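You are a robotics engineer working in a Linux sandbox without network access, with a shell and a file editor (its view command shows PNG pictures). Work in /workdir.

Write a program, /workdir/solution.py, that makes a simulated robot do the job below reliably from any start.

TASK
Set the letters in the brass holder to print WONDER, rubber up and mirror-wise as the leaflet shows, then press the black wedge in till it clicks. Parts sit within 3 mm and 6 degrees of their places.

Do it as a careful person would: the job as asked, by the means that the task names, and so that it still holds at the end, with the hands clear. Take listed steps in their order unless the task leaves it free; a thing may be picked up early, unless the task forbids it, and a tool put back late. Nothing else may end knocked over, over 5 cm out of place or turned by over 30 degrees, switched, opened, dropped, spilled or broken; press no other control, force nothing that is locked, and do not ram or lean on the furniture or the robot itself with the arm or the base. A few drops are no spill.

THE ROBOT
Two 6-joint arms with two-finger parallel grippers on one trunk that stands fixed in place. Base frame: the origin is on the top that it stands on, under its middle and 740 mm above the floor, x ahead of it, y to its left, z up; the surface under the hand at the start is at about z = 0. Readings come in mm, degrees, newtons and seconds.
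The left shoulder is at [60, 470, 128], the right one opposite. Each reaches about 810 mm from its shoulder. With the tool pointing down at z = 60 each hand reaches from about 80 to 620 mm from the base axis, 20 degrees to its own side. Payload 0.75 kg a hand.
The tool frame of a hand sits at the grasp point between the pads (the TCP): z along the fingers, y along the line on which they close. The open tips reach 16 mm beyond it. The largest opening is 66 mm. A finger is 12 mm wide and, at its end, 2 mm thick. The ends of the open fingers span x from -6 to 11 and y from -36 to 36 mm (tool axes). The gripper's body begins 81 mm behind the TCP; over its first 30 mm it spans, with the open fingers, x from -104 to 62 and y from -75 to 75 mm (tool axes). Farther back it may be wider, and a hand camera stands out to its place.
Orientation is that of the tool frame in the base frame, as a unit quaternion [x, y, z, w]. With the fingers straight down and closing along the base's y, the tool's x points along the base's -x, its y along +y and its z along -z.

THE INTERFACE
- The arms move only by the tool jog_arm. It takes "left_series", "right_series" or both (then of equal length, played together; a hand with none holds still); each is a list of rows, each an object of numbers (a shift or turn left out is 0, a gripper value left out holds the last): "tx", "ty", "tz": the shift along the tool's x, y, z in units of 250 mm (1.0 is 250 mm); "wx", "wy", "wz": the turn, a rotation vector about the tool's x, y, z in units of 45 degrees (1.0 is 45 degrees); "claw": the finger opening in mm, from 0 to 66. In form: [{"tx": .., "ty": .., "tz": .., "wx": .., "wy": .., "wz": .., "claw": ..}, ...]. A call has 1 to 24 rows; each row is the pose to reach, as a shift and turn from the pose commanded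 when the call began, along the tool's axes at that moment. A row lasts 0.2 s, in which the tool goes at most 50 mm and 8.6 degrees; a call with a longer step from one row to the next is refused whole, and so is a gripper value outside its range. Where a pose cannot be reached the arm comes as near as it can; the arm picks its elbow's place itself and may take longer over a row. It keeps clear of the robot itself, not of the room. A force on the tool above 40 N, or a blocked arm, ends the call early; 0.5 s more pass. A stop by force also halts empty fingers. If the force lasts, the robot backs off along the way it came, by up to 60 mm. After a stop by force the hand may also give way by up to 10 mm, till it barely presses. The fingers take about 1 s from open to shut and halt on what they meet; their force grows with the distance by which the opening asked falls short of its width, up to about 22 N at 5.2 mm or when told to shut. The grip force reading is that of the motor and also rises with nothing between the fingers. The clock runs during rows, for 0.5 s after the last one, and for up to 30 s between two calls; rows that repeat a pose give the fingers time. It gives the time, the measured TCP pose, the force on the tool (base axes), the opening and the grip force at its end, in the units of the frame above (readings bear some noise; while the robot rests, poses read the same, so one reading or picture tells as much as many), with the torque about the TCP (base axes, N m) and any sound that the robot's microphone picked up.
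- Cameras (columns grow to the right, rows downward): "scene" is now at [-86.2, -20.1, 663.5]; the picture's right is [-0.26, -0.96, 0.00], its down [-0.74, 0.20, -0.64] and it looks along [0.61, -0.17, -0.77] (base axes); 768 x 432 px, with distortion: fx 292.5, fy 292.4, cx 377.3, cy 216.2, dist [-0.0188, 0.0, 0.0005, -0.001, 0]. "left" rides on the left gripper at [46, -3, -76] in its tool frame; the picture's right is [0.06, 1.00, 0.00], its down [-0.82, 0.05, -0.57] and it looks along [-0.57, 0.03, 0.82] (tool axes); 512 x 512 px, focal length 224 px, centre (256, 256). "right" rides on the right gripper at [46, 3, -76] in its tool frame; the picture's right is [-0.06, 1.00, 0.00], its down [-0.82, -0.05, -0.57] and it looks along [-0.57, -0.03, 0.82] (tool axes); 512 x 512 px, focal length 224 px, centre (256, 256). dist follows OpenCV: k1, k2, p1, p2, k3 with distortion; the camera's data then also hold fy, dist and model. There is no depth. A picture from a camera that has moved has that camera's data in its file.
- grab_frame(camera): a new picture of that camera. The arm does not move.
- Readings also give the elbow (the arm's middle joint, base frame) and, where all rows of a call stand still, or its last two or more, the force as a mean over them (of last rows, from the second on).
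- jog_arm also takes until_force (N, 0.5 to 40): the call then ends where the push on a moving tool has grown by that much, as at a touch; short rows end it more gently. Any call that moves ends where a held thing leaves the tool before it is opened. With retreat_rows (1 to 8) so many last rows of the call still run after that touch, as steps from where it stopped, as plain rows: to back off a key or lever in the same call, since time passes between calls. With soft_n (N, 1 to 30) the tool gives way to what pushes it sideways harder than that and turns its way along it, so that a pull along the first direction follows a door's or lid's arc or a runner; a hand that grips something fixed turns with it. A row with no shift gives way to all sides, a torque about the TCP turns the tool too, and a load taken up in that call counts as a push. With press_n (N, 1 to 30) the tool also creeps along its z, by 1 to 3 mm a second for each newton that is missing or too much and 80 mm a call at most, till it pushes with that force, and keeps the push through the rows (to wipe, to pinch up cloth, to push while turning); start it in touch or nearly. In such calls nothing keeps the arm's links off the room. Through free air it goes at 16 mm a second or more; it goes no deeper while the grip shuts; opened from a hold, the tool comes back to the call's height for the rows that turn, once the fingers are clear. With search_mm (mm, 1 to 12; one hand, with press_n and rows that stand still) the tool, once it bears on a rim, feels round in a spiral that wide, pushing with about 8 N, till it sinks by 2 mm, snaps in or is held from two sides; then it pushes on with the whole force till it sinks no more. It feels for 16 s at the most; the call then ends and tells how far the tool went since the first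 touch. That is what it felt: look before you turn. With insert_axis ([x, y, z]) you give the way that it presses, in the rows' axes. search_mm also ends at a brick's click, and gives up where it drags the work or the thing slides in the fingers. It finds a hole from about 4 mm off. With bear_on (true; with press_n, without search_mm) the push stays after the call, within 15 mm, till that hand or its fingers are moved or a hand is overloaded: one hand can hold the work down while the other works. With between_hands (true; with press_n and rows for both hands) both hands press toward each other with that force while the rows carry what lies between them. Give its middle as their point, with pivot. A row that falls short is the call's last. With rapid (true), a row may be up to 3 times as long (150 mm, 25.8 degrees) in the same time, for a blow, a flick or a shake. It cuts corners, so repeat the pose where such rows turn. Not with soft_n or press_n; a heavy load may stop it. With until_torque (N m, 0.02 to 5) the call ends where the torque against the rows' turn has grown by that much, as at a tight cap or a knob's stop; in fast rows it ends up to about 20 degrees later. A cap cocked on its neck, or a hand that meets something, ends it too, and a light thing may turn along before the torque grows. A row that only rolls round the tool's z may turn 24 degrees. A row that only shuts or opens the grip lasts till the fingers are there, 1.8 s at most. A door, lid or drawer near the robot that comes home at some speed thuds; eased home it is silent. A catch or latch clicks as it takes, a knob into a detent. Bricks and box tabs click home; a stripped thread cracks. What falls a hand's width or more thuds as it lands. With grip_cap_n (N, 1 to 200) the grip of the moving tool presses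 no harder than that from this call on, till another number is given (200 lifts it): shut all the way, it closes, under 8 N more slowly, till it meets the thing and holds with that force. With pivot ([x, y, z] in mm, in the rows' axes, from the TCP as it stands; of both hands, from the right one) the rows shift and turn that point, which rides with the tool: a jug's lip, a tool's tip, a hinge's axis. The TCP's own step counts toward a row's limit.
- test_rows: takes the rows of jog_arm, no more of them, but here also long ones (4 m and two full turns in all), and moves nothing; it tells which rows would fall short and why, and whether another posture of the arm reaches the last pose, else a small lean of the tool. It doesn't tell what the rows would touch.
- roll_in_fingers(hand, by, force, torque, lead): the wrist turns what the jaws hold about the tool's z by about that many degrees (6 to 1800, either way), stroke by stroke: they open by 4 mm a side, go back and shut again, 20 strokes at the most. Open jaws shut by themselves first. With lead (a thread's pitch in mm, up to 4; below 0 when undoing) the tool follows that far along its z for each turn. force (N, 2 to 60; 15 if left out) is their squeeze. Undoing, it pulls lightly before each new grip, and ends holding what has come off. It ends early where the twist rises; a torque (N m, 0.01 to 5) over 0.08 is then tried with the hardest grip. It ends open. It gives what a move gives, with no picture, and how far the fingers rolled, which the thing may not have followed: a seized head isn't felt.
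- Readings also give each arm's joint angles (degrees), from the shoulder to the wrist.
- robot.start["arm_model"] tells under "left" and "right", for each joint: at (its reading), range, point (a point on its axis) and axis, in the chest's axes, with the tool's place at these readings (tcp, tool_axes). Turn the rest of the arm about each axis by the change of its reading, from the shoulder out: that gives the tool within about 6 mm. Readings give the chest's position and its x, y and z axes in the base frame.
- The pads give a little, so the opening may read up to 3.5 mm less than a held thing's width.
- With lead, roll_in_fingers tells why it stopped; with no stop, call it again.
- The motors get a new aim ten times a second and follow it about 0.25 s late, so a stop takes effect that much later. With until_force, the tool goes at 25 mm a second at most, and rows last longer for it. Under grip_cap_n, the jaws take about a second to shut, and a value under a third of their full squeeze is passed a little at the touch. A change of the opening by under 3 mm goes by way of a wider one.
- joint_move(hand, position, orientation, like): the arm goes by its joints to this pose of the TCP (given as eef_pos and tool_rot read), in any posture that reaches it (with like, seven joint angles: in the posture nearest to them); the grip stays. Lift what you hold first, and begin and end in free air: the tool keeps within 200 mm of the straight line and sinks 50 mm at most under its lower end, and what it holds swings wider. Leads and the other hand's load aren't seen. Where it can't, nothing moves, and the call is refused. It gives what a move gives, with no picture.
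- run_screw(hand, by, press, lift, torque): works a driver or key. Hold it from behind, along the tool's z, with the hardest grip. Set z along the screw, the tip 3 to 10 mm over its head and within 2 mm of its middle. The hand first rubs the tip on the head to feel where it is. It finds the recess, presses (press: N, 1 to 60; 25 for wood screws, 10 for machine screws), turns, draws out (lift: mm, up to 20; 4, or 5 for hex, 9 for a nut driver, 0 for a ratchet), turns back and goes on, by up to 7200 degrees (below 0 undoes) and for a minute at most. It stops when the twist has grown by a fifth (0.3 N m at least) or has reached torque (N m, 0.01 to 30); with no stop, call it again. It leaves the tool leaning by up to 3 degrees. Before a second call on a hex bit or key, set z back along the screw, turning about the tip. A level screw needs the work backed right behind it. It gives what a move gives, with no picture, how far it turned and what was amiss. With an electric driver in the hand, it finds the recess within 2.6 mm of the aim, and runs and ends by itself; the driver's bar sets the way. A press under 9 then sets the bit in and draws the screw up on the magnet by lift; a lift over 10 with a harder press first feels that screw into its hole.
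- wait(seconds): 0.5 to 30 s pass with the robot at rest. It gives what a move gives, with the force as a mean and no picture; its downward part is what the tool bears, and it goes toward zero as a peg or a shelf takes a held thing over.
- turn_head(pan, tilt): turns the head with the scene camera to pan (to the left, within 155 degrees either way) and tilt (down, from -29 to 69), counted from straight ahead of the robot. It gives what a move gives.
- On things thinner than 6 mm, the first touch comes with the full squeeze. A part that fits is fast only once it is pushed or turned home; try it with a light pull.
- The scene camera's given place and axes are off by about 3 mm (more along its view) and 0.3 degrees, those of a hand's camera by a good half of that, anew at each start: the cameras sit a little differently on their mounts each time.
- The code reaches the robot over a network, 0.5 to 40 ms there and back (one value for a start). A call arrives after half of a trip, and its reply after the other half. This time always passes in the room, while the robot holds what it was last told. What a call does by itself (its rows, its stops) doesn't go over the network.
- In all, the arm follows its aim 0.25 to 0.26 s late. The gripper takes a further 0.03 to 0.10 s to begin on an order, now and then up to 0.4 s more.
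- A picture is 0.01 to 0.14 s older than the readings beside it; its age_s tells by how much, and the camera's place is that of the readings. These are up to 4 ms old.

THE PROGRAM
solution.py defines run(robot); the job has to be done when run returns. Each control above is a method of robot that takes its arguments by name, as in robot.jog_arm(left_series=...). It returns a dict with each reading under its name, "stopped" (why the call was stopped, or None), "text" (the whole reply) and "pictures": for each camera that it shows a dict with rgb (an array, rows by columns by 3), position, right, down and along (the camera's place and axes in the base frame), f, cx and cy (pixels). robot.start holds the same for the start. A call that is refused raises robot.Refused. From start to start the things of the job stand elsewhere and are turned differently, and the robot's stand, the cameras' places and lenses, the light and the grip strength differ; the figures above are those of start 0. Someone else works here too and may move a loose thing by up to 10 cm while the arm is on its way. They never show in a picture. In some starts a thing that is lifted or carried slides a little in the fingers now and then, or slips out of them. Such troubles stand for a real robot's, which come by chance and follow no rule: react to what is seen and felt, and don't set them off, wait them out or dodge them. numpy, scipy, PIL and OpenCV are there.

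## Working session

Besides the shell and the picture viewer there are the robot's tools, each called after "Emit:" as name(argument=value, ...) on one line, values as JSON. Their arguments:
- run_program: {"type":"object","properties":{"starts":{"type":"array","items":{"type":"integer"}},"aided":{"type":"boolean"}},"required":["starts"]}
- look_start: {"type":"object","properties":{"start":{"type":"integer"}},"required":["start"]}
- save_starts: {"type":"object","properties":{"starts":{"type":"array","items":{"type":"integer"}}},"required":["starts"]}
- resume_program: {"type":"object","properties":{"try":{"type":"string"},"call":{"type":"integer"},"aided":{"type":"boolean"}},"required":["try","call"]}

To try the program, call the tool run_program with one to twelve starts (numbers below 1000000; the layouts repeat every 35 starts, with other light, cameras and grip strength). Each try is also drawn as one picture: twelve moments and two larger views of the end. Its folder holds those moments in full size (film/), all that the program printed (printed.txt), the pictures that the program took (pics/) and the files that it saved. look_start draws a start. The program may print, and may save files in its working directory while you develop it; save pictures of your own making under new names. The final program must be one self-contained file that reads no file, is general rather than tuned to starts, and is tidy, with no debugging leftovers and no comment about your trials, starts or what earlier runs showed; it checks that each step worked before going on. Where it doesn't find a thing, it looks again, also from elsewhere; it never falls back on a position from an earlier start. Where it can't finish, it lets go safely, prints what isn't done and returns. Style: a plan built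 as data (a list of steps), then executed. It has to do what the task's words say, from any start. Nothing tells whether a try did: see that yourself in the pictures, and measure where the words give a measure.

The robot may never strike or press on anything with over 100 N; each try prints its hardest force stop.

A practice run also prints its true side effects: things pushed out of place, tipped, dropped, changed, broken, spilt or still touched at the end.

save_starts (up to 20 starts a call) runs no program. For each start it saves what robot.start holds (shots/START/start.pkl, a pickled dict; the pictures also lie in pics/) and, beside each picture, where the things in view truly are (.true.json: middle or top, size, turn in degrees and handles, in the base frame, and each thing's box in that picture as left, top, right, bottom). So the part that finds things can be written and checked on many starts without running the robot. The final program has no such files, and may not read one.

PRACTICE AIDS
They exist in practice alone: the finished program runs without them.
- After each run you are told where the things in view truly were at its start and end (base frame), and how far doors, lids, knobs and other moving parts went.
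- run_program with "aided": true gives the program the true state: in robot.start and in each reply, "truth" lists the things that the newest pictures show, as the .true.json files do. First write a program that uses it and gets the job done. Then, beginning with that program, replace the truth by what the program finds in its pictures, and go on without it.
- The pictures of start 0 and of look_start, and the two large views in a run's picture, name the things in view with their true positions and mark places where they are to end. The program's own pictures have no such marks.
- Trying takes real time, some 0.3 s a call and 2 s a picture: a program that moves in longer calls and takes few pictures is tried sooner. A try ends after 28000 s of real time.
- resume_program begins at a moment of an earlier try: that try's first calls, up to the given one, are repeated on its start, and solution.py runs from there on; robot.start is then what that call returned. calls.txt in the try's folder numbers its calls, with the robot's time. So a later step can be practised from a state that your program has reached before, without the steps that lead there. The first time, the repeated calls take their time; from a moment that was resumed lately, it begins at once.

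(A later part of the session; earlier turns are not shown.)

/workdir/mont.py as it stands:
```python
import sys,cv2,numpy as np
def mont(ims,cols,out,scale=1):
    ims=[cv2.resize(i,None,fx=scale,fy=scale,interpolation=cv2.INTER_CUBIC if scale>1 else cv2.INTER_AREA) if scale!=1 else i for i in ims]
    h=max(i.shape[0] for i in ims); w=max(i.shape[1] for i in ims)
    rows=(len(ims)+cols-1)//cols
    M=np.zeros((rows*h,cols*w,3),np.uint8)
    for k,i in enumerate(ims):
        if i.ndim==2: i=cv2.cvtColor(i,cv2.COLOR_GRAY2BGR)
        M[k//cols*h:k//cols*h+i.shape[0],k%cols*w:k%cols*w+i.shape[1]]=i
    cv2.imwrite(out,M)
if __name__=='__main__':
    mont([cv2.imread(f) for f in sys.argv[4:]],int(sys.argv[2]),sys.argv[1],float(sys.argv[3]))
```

```bash
cd /workdir && cat pic.py; cat off.py; ls runs/030_start14/pics | tr '\n' ' '
```

```text
# pic.py run:n1,n2 run:n3 ... : montage of the pictures taken by (or last before) those call numbers
import sys,pickle,glob,cv2
from mont import mont
def files(run):
    st,log=pickle.load(open(f'runs/{run}/log.pkl','rb'))
    fs=sorted((f for f in glob.glob(f'runs/{run}/pics/*.png') if not f.split('/')[-1].startswith('000')),key=lambda f:int(f.split('/')[-1].split('_')[0]))
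    ns=[l[0] for l in log if l[1]=='grab_frame']
    return dict(zip(ns,fs[len(fs)-len(ns):]))
def full(run): return run if '_' in run else sorted(glob.glob(f'runs/{int(run.split(".")[0]):03d}_start{run.split(".")[1]}'))[0][5:]
if __name__=='__main__':
    ims=[]
    for a in sys.argv[1:]:
        run,ns=a.split(':'); F=files(full(run))
        for n in ns.split(','):
            k=max(k for k in F if k<=int(n)); im=cv2.imread(F[k]); im=im[:330,56:456] if im.shape[0]==512 else cv2.resize(im[:,120:644],(400,330)); im=im.copy(); cv2.putText(im,run+':'+str(k),(5,20),0,0.6,(0,255,0),2); ims.append(im)
    mont(ims,min(4 if len(ims)>6 or len(ims)==4 else 3,len(ims)),'my/m1.png',1 if len(ims)>2 else 1.5)
# offline helpers: rebuild views of a logged run
import sys,pickle,re,time,json,cv2; sys.path.insert(0,'/workdir')
from core import *
from pic import files,full
from mont import mont
np.set_printoptions(suppress=True,precision=1,linewidth=200)
class Run:
    def __init__(s,run):
        s.run=run=full(run); s.F=files(run); s.start,s.log=pickle.load(open(f'runs/{run}/log.pkl','rb')); s.Refused=Exception
        s.arms={h:Arm(s,h,[]) for h in SIDE}; s.lines=open(f'runs/{run}/res.txt').read().splitlines()
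        for h in SIDE:
            n=[n for n in s.F if h in s.F[n]][0]; s.at(n); s.arms[h].calibrate()
    def at(s,n):
        f=s.F[n]; j=json.load(open(f.replace('.png','.json'))); j['rgb']=cv2.imread(f)[...,::-1].copy(); s.p=j
        rep=[l[3] for l in s.log if l[0]<n and 'clock' in l[3] and 'right_eef_pos' in l[3]]
        for a in s.arms.values(): a.reply=rep[-1] if rep else s.start
        s.hand='left' if 'left' in f else 'right'
    def grab_frame(s,camera): return {'pictures':{camera:s.p}}
    def view(s,n):
        s.at(n); return s.arms[s.hand].look()
    def truth(s,n):
        return {t['name']:t for t in [l for l in s.log if l[0]==n][0][3].get('truth') or []}
def overlay(v,shape,place,blind=None,brass=False,box=(200,140,310,280),k=3,label=''):
    x0,y0,x1,y1=box
    im=cv2.resize(np.uint8(np.clip(v.rgb[y0:y1,x0:x1,::-1],0,255)),None,fx=k,fy=k,interpolation=cv2.INTER_CUBIC)
    pts,ways,ch=v.edge_points(shape,place,blind)
    if len(pts):
        e,o,c=v.find_edges(place,pts,ways,ch,2,brass)
        for p,q,ok in zip(v.project(carry(place,pts)),e,c):
            cv2.circle(im,tuple(np.int32((p-(x0,y0)+.5)*k)),2,(0,255,0) if ok and np.linalg.norm(p-q)<1 else (0,0,255),-1)
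    cv2.putText(im,label,(5,20),0,0.6,(255,0,0),2); return im
000_left.json 000_left.png 000_right.json 000_right.png 000_scene.json 000_scene.png 001_left.json 001_left.png 004_right.json 004_right.png 006_scene.json 006_scene.png 008_right.json 008_right.png 011_right.json 011_right.png 013_right.json 013_right.png 019_right.json 019_right.png 021_right.json 021_right.png 025_right.json 025_right.png 039_right.json 039_right.png 041_right.json 041_right.png 044_right.json 044_right.png 046_right.json 046_right.png 050_right.json 050_right.png 053_right.json 053_right.png 058_right.json 058_right.png 071_scene.json 071_scene.png 073_right.json 073_right.png 077_scene.json 077_scene.png 079_right.json 079_right.png 082_right.json 082_right.png 084_right.json 084_right.png 091_right.json 091_right.png 093_right.json 093_right.png 101_right.json 101_right.png 103_right.json 103_right.png 110_right.json 110_right.png 112_right.json 112_right.png 120_right.json 120_right.png 122_right.json 122_right.png 129_right.json 129_right.png 131_right.json 131_right.png 138_right.json 138_right.png 141_right.json 141_right.png 148_right.json 148_right.png 150_right.json 150_right.png 155_right.json 155_right.png 158_right.json 158_right.png 169_right.json 169_right.png 173_right.json 173_right.png 175_right.json 175_right.png 177_right.json 177_right.png 181_right.json 181_right.png 184_right.json 184_right.png 
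```

```bash
cd /workdir && python3 pic.py 30.14:65,67,69,75,77,125,129,132
```

```text
(no output)
```

View /workdir/my/m1.png

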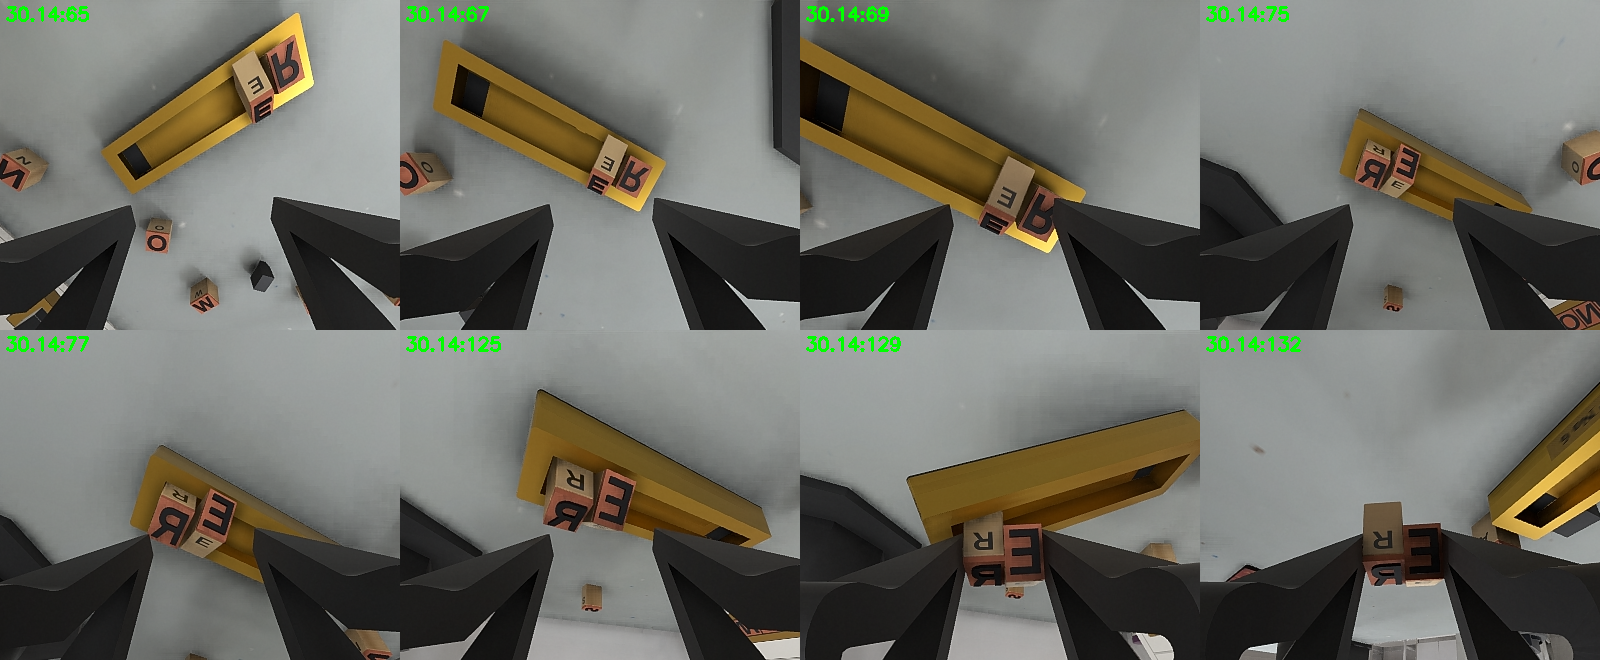

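```bash
cd /workdir && grep -v "  fit \|study ->\|survey ->" runs/030_start8/res.txt | sed -n '/DROP/,$p' | cut -c1-200 | head -50; echo; grep -v "  fit \|study ->\|survey ->" runs/030_start2/res.txt | sed -n '/DROP/,$p' | cut -c1-200 | head -40
```

```text
135   218  DROP O 7 8
135   218  recover 
140   226  pick O
151   245   sight_holder -> [126.2 -17.6   1.6] [-0.  -0.  64.5] 
151   245   STRAY O middle [21.4  1.9 57.8] lean 5 TRUE O dxyz [14.4 -0.4 11. ] yaw -42 tilt 50 [138.0, 1.0, 32.0]
157   262   sight_piece -> [140.4  -9.6  46.1] [ 2.2 -8.8 73.7] true [138.   1.  11.] [  -0.   -0. -155.]
159   264   !! pick the O is not where it was
159   264  recover 
159   264  pick O
172   290   sight_holder -> [125.9 -18.9   1.9] [-0.  -0.  64.4] 
172   290   STRAY O middle [23.4  3.5 64.3] lean 6 TRUE O dxyz [14.4 -0.4 11. ] yaw -42 tilt 50 [138.0, 1.0, 32.0]
174   298   !! pick the O is not where it was
174   298  recover 
174   298  pick O
183   317   sight_holder -> [126.1 -19.    1.9] [-0.  -0.  64.4] 
183   317   STRAY O middle [22.7  4.1 64.3] lean 4 TRUE O dxyz [14.4 -0.4 11. ] yaw -42 tilt 50 [138.0, 1.0, 32.0]
185   322   !! pick the O is not where it was
185   322  recover 
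185   322  pick O
195   341   sight_holder -> [126.5 -18.9   2. ] [ 0.  -0.  64.4] 
195   341   STRAY O middle [23.3  1.5 62.6] lean 12 TRUE O dxyz [14.4 -0.4 11. ] yaw -42 tilt 50 [138.0, 1.0, 32.0]
201   356   sight_piece -> [135.4   0.   58.2] [-18.5   3.7 156. ] true [138.   1.  11.] [  -0.   -0. -155.]
203   359   !! pick the O is not where it was
203   359  recover 
203   359  pick O
216   385   sight_holder -> [126.7 -18.9   1.7] [-0.  -0.  64.4] 
216   385   STRAY O middle [23.1  3.9 63.4] lean 4 TRUE O dxyz [14.4 -0.4 11. ] yaw -42 tilt 50 [138.0, 1.0, 32.0]
222   405   !! pick the O is not where it was
222   405  recover 
222   405  pick O
239   441   sight_holder -> [126.5 -19.1   1.7] [ 0.  -0.  64.4] 
239   441   STRAY O middle [22.9  4.7 64.3] lean 1 TRUE O dxyz [14.4 -0.4 11. ] yaw -42 tilt 50 [138.0, 1.0, 32.0]
241   446   !! pick the O is not where it was
241   446  recover 
241   446  pick O
252   466   sight_holder -> [126.6 -19.    1.7] [ 0.  -0.  64.4] 
252   466   STRAY O middle [23.2  1.4 61.8] lean 12 TRUE O dxyz [14.4 -0.4 11. ] yaw -42 tilt 50 [138.0, 1.0, 32.0]
254   470   sight_piece -> [132.1   5.6  56. ] [-19.9   2.1 155.7] true [138.   1.  11.] [  -0.   -0. -155.]
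256   472   sight_piece -> [126.6   8.2  47. ] [-20.9   3.  156.9] true [138.   1.  11.] [  -0.   -0. -155.]
262   480   !! pick the fingers do not close on the O
262   480  recover 
263   482  pick O
275   503   sight_holder -> [126.7 -18.8   1.9] [ 0.  -0.  64.4] 
275   503   STRAY O middle [22.9  3.3 64.2] lean 5 TRUE O dxyz [14.4 -0.4 11. ] yaw -42 tilt 50 [138.0, 1.0, 32.0]
277   511   sight_piece -> [142.6   6.7  55.3] [-5.1 -0.9 65.9] true [138.   1.  11.] [  -0.   -0. -155.]
279   514   !! pick the O is not where it was
279   514  recover 
279   514  pick O
294   539   sight_holder -> [126.6 -19.2   1.9] [ 0.  -0.  64.4] 
294   539   STRAY O middle [23.1  3.5 63.5] lean 5 TRUE O dxyz [14.4 -0.4 11. ] yaw -42 tilt 50 [138.0, 1.0, 32.0]

 82   117  DROP D -21 -1
 82   117  recover 
 86   123  pick D
 98   145   sight_holder -> [ 296.4 -189.9   -0.3] [ -0.   -0.  -80.8] 
 98   145   STRAY D middle [-13.1  -3.8  32.1] lean 50 TRUE D dxyz [13.9 -4.3 10. ] yaw 11 tilt 49 [292.0, -177.0, 30.0]
101   155   sight_piece -> [ 301.5 -171.6   21.7] [ 48.  -21.9 -70.1] true [ 292. -177.   10.] [  0.   0. -71.]
103   158   sight_piece -> [ 301.8 -171.7   19.4] [ 50.5 -22.2 -70.3] true [ 292. -177.   10.] [  0.   0. -71.]
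107   163     settle left 5.0 of 1.3 after 4
107   163   !! pick the fingers do not get round the D
107   163  recover 
108   165  pick D
111   172   sight_piece -> [ 300.4 -171.1   21.4] [ 50.5 -22.  -69.8] true [ 292. -177.   10.] [  0.   0. -71.]
113   174   sight_piece -> [ 301.2 -171.4   20.5] [ 50.5 -22.1 -69.3] true [ 292. -177.   10.] [  0.   0. -71.]
117   179     settle left 7.9 of 1.3 after 4
117   179   !! pick the fingers do not get round the D
117   179  recover 
118   181  pick D
120   183   sight_piece -> [ 301.2 -172.5   23.8] [ 53.  -24.4 -69.2] true [ 292. -177.   10.] [  0.   0. -71.]
122   185   sight_piece -> [ 302.7 -173.9   19.8] [ 49.4 -25.3 -69.6] true [ 292. -177.   10.] [  0.   0. -71.]
126   190     settle left 4.7 of 1.3 after 4
126   190   !! pick the fingers do not get round the D
126   190  recover 
127   192  pick D
130   199   sight_piece -> [ 302.  -172.4   19.6] [ 48.5 -22.2 -69.7] true [ 292. -177.   10.] [  0.   0. -71.]
132   202   sight_piece -> [ 302.3 -172.8   19.7] [ 48.4 -22.2 -70.1] true [ 292. -177.   10.] [  0.   0. -71.]
136   207     settle left 4.2 of 1.3 after 4
139   211     HOLD UNSURE {}
139   211  pick -> D right w 16.8 direct 0 hold [-0.   7.8 30.8] pitch -37
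139   211  put_down D
141   214     SLID [-0.1  5.4 -0.2] [12.  -0.   0.6] {}
143   218     push piece [-28.9 -88.6   4.2] [ 0.2  0.1 25.7] F [ 3.4 -2.7 11.3] w 16.8
144   219     push piece [-29.  -88.6   4.2] [ 0.2  0.1 25.7] F [ 1.5 -1.1 12.7] w 16.8
147   224  put_down -> O(343,-61,157) N(264,-357,4) S(339,-408,90) W(92,-113,70) A(265,-19,-88) wedge(178,-53,0) D(200,-150,-55) strangers []
147   224  pick D
149   227   sight_piece -> [ 198.  -152.2   -2.3] [ -0.   -0.  -54.4] true [ 200. -152.    0.] [  0.   0. -56.]
151   230   sight_piece -> [ 198.1 -152.5   -2.2] [ -0.   -0.  -54.7] true [ 200. -152.    0.] [  0.   0. -56.]
155   235  pick -> D right w 20.8 direct 1 hold [-2.6 -0.2 34.4] pitch -0
155   235  insert D cost 0.0 slack 0 entry 7
157   237   sight_holder -> piece [46.7 -0.3 62.1] [0.7 0.3 0.4] TRUE D dxyz [47.8  0.  64. ] yaw 1 tilt 1
160   240   sight_holder -> piece [ 7.5  2.4 31.4] [ 4.2 -0.2  0.2] TRUE D dxyz [ 7.6  1.7 32. ] yaw 0 tilt 5
```

```bash
cd /workdir && grep -v "  fit \|study ->\|survey ->\|   push" runs/030_start10/res.txt | sed -n '/DROP wedge/,$p' | cut -c1-200 | head -90
```

```text
412   633  DROP wedge 57 4
412   633  recover 
416   639  pick wedge
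418   642   sight_holder -> [ 200.  -299.3   -2.7] [ -0.    0.  -57.6] 
420   645   sight_piece -> [ 242.2 -288.4    5.1] [-40.   83.4  40. ] true [ 247. -273.    0.] [  -0.   -0. -127.]
422   648   sight_piece -> [ 241.4 -287.9    5.9] [-40.1  83.4  40.1] true [ 247. -273.    0.] [  -0.   -0. -127.]
426   653  pick -> wedge right w 20.8 direct 0 hold [-11.    0.1  24.2] pitch -57
426   653  put_down wedge
436   669  put_down -> A(225,-11,-92) S(289,-418,87) wedge(290,-90,111) strangers []
436   669  pick wedge
438   672  pick -> None right w 35.0 direct 1 hold None
438   672  pick wedge
440   674   sight_piece -> [295.1 -78.2   7. ] [-83.2  59.1  83.2] true [287. -65.   0.] [  0.   0. -69.]
442   676   sight_piece -> [294.6 -78.2   7.2] [-83.6  58.8  83.6] true [287. -65.   0.] [  0.   0. -69.]
446   682  pick -> wedge right w 20.8 direct 0 hold [-10.5   0.1  23.3] pitch -56
446   682  put_down wedge
456   696  put_down -> A(226,-9,-91) S(289,-418,87) wedge(290,-90,109) strangers []
456   696  pick wedge
458   699  pick -> None right w 35.0 direct 1 hold None
458   699  pick wedge
460   702   sight_piece -> [293.2 -79.2   6.1] [-81.9  60.2  81.9] true [285. -65.   0.] [  0.   0. -71.]
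462   704   sight_piece -> [292.4 -78.9   7.2] [-82.1  60.   82.1] true [285. -65.   0.] [  0.   0. -71.]
466   709     SLID [-0.2 -0.2 -1.7] [-0.   0.8 -0.1] {}
466   709  pick -> wedge right w 20.8 direct 0 hold [-11.5   0.1  23.2] pitch -57
466   709  put_down wedge
476   724  put_down -> A(226,-9,-92) S(289,-418,87) wedge(290,-90,107) strangers []
476   724  pick wedge
479   731  pick -> None right w 34.6 direct 1 hold None
479   731  pick wedge
482   741   sight_piece -> [295.4 -79.5   7.4] [-81.3  60.7  81.3] true [287. -66.   0.] [  0.   0. -72.]
485   744   sight_piece -> [294.4 -79.7   6.8] [-81.3  60.6  81.3] true [287. -66.   0.] [  0.   0. -72.]
489   750  pick -> wedge right w 20.8 direct 0 hold [-11.6   0.1  24.4] pitch -57
489   750  put_down wedge
498   764  put_down -> A(226,-9,-92) S(289,-418,87) wedge(290,-90,106) strangers []
498   764  pick wedge
501   771  pick -> None right w 35.0 direct 1 hold None
501   771  pick wedge
503   774   sight_piece -> [281.2 -53.8   3.3] [ 58.7  75.4 -58.7] true [288. -65.   0.] [  0.   0. -74.]
506   778   sight_piece -> [280.4 -53.2   2.7] [ 58.5  75.5 -58.5] true [288. -65.   0.] [  0.   0. -74.]
512   785     SLID [-3.2 -0.2 -0.7] [-0.1  5.9  0. ] {}
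512   785  pick -> wedge right w 20.8 direct 0 hold [-10.1   0.1  23.1] pitch -62
512   785  put_down wedge
514   786     SLID [-0.1 -0.  -0.2] [-0.   2.5  0.1] {}
524   800  put_down -> S(289,-418,87) A(217,-10,-90) wedge(286,-76,113,L90) strangers []
524   800  pick wedge
526   802   sight_piece -> [285.2 -76.7   3.4] [ 58.4  75.6 -58.4] true [292. -88.   0.] [  0.   0. -74.]
528   805   sight_piece -> [284.7 -75.4   2.6] [ 58.2  75.7 -58.2] true [292. -88.   0.] [  0.   0. -74.]
533   811     SLID [-3.2 -0.1 -0.5] [-0.   5.1 -0.1] {}
533   811  pick -> wedge right w 20.8 direct 0 hold [-10.    0.1  22.2] pitch -61
533   811  put_down wedge
543   826  put_down -> S(289,-418,87) A(217,-10,-90) wedge(290,-90,-14) strangers []
543   826  recover 
543   826  pick wedge
545   829   sight_piece -> [284.4 -90.3  -6.3] [ -0.    0.  -17.3] true [278. -87.  48.] [  0.   0. 165.]
547   832   sight_piece -> [283.2 -90.1  -8. ] [ -0.    0.  -17.1] true [278. -87.  48.] [  0.   0. 165.]
553   840     SLID [ 0.6  0.  -0.4] [ 0.  -2.5 -0.1] {}
553   840  pick -> wedge right w 20.8 direct 1 hold [ 6.9  0.  32.7] pitch 14
553   840  insert wedge cost 0.0 slack 0 entry 0
555   843   sight_holder -> piece [44.7  2.7 59.9] [ 0.2 -0.5 -0.2] TRUE wedge dxyz [44.8  1.4 66. ] yaw 0 tilt 178
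558   847   sight_holder -> piece [-1.2  3.7 31. ] [ 4.5  0.1 -0.1] TRUE wedge dxyz [-1.3  1.1 36. ] yaw 1 tilt 175
588   880   !! insert the wedge does not click
588   880  recover 
589   882   STOP stopped in row 4 (right hand): the held thing left the tool; the commanded pose is now the measured one
589   882   !! recover stopped in row 4 (right hand): the held thing left the tool; the commanded pose is now the measured one
589   882  recover 
595   889  pick wedge
599   894   sight_holder -> [ 200.8 -298.8   -2.9] [  0.    0.  -57.7] 
599   894   STRAY wedge middle [49.7  0.3 34.8] lean 97 TRUE wedge dxyz [-1.  -0.3 11. ] yaw -1 tilt 180 [229.0, -344.0, 25.0]
648   901   sight_piece -> [ 233.8 -341.7   36.3] [-97.3  64.4  91.5] true [ 229. -344.   11.] [  0.   0. 123.]
650   903   sight_piece -> [ 236.5 -349.2   35.1] [-96.9  64.4  91.4] true [ 229. -344.   11.] [  0.   0. 123.]
655   910     SLID [ 0.5  0.1 -1.8] [-0.3  0.3 -0. ] {}
655   910  pick -> wedge right w 21.1 direct 0 hold [-11.9  -0.2  22.6] pitch -63
655   910  put_down wedge
658   916     SLID [-1.1 -0.1  0.1] [-0.3  2.3 -0. ] {}
661   920     settle left 3.3 of 2.0 after 3
665   927  put_down -> A(224,-11,-91) S(294,-413,87) wedge(277,-83,139,L89) strangers []
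665   927  pick wedge
667   929   sight_piece -> [292.9 -87.1  13.6] [ 21.9  88.1 -21.9] true [286. -82.   0.] [  0.   0. -28.]
667   929  pick -> None right w 34.0 direct 0 hold None
667   929  pick wedge
670   938   !! pick the wedge is not where it was
670   938  recover 
670   938  pick wedge
674   945  pick -> None right w 35.0 direct 0 hold None
674   945  pick wedge
680   960  pick -> None left w 35.0 direct 0 hold None
680   960  pick wedge
686   973   sight_piece -> [290.  -83.7  -1.7] [ -0.    0.  151.3] true [286. -82.   0.] [  0.   0. -28.]
688   976   sight_piece -> [288.9 -83.7  -4. ] [ -0.    0.  151.4] true [286. -82.   0.] [  0.   0. -28.]
693   983     SLID [ 0.1 -0.  -0.5] [-0.1 -3.   0.2] {}
```

```bash
cd /workdir && grep -v "  fit \|study ->\|survey ->" runs/030_start10/res.txt | sed -n '/^693 /,$p' | cut -c1-200 | head -60; python3 pic.py 30.8:151,157,159,174 30.10:420,440,442,503,526,545,547,555
```

```text
693   983     SLID [ 0.1 -0.  -0.5] [-0.1 -3.   0.2] {}
693   983  pick -> wedge right w 20.8 direct 1 hold [ 6.7 -0.  32.9] pitch 15
693   983  insert wedge cost 0.0 slack 0 entry 0
696   990   !! insert the holder is not where it was
696   990  recover 
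699   995  insert wedge cost 0.0 slack 0 entry 0
701   998   !! insert the holder is not where it was
701   998  recover 
704  1002  insert wedge cost 0.0 slack 0 entry 0
706  1005   !! insert the holder is not where it was
706  1005  recover 
709  1009  insert wedge cost 0.0 slack 0 entry 0
711  1012   !! insert the holder is not where it was
711  1012  recover 
714  1016  insert wedge cost 0.0 slack 0 entry 0
716  1019   !! insert the holder is not where it was
716  1019  recover 
716  1019  put_down wedge
720  1027     push piece [-235.5  109.4    0.7] [-0.4  0.1  0.2] F [ 0.5 -0.5  0.7] w 20.8
721  1028     push piece [-235.   111.3    0.7] [0.1 0.  0.2] F [ 0.   0.2 -0. ] w 20.8
722  1030     push piece [-235.7  111.6   -1.4] [0.5 0.3 0.1] F [-0.4  1.9  0.3] w 20.8
723  1030     push piece [-236.8  112.6   -2.8] [ 1.1  0.7 -0.1] F [-0.8  1.2  0.3] w 20.8
724  1032     push piece [-236.9  112.7   -3.3] [ 0.2  0.4 -0.1] F [ 3.6 -4.   7.2] w 20.8
727  1036  put_down -> S(294,-413,87) A(226,-8,-90) wedge(200,-90,-57) strangers [(219, -179), (347, 6), (302, -86), (336, 12), (213, -219)]
```

View /workdir/my/m1.png

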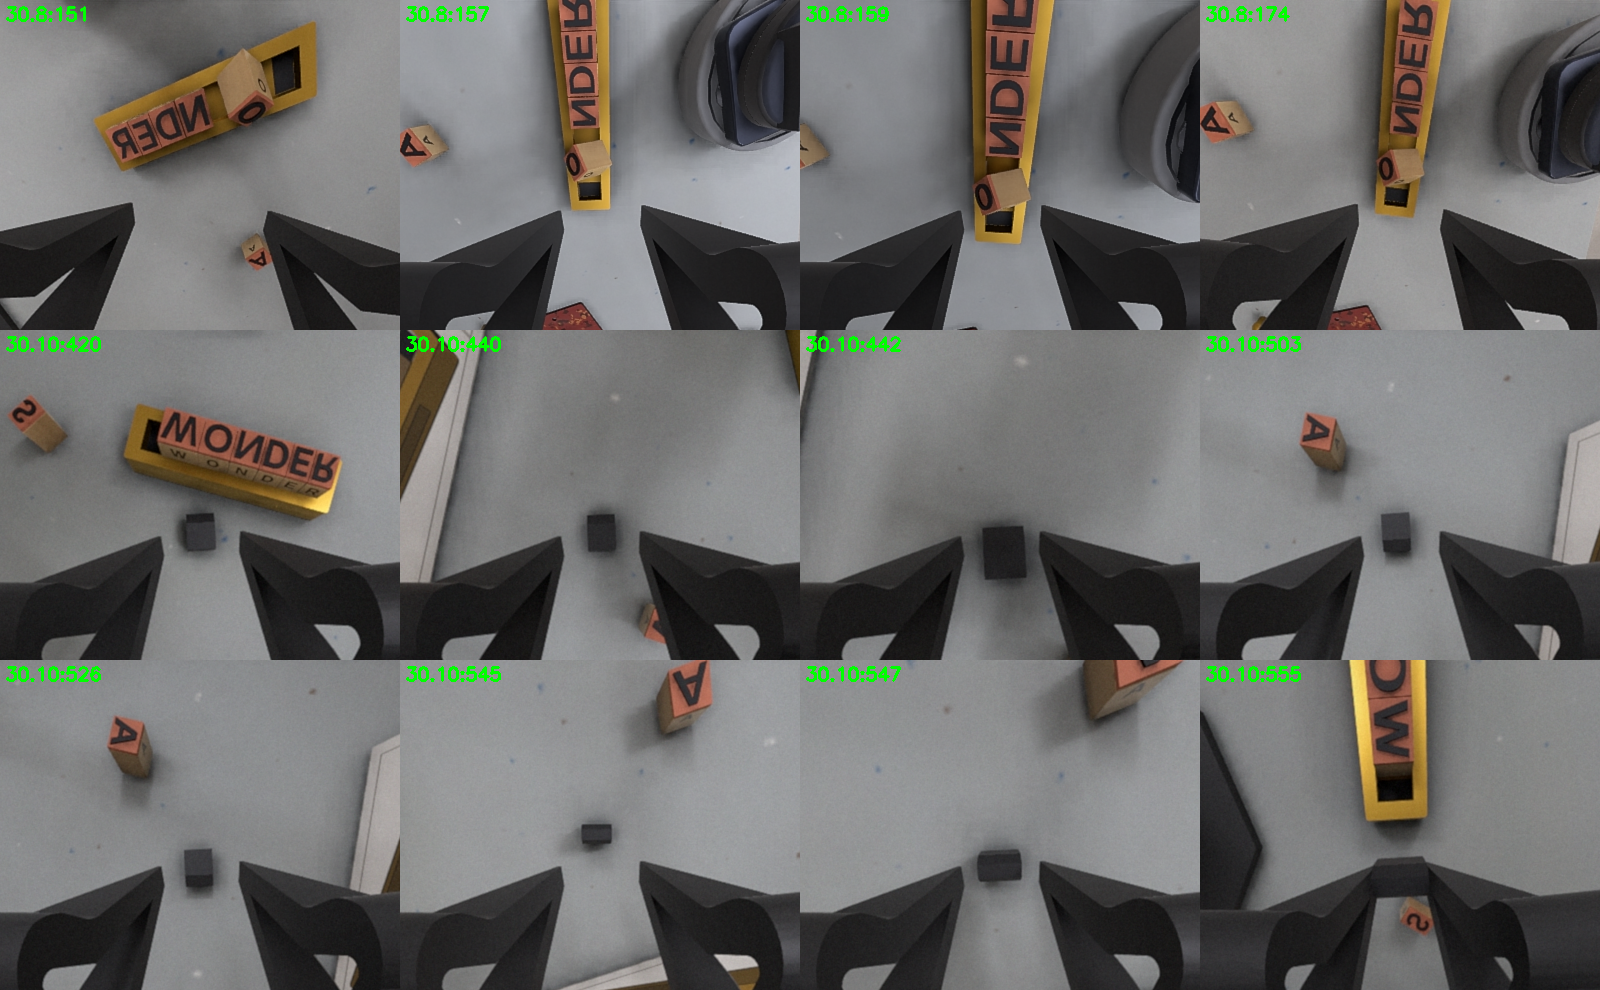

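```bash
cd /workdir && python3 pic.py 30.10:558,599,648,650,655,658,667,696; grep -v "  fit \|study ->\|survey ->" runs/030_start10/res.txt | sed -n '/^558 /,/^589 /p' | cut -c1-200
```

```text
558   847   sight_holder -> piece [-1.2  3.7 31. ] [ 4.5  0.1 -0.1] TRUE wedge dxyz [-1.3  1.1 36. ] yaw 1 tilt 175
562   852     push piece [ 1.3  3.4 20.2] [ 4.9 -0.3  0.3] F [-0.4 -0.   0.5] w 20.8
563   853     push piece [ 0.2 -1.5 19.1] [ 4.9  0.  -0.2] F [ 0.5  2.1 -1.1] w 20.8
564   854     push piece [ 0.6 -0.9 17.2] [-0.1 -0.2 -0.2] F [ 0.7 -5.7  9.4] w 20.8
565   856     push piece [ 0.6  0.8 12.4] [ 0.3 -0.2  0.2] F [-0.1  0.8  1.4] w 20.8
566   857     push piece [ 0.8  1.5 11.1] [ 0.7 -0.2  0.2] F [-1.6 -0.8  1.4] w 20.8
567   857     push piece [0.7 0.9 9.1] [ 1.  -0.5  0.1] F [-0.6  1.3  3.9] w 20.8
568   858     push piece [0.4 1.2 9.1] [0.4 0.1 0.1] F [-1.1 -5.2  6.5] w 20.8
569   860     push piece [0.7 2.  8.3] [ 1.  -0.2  0. ] F [-0.2 -1.6 13.7] w 20.8
570   861     push piece [0.6 1.9 8.4] [0.5 0.2 0.4] F [ -0.6 -12.8  24.3] w 20.8
575   866     push piece [ 0.7  1.1 12.2] [ 0.4 -0.3  0.3] F [ 0.9 -3.6  9.2] w 20.8
576   867     push piece [ 0.6  1.2 11.9] [ 1.  -0.3  0.3] F [ 2.3 -5.7 16.4] w 20.8
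577   868     push piece [ 0.1  1.5 10.5] [ 0.6 -0.   0.3] F [  0.3 -11.6  22.5] w 20.8
582   874     push piece [ 1.   1.5 11.8] [ 0.5 -0.2  0.1] F [ 0.9 -3.4 13.8] w 20.8
583   875     push piece [ 0.7  1.7 11.6] [ 0.7 -0.1  0.2] F [ 1.8 -5.3 18.5] w 20.8
584   876     push piece [ 0.2  1.4 10.1] [0.5 0.3 0.3] F [ 0.5 -5.3 23.7] w 20.8
588   880   !! insert the wedge does not click
588   880  recover 
589   882   STOP stopped in row 4 (right hand): the held thing left the tool; the commanded pose is now the measured one
```

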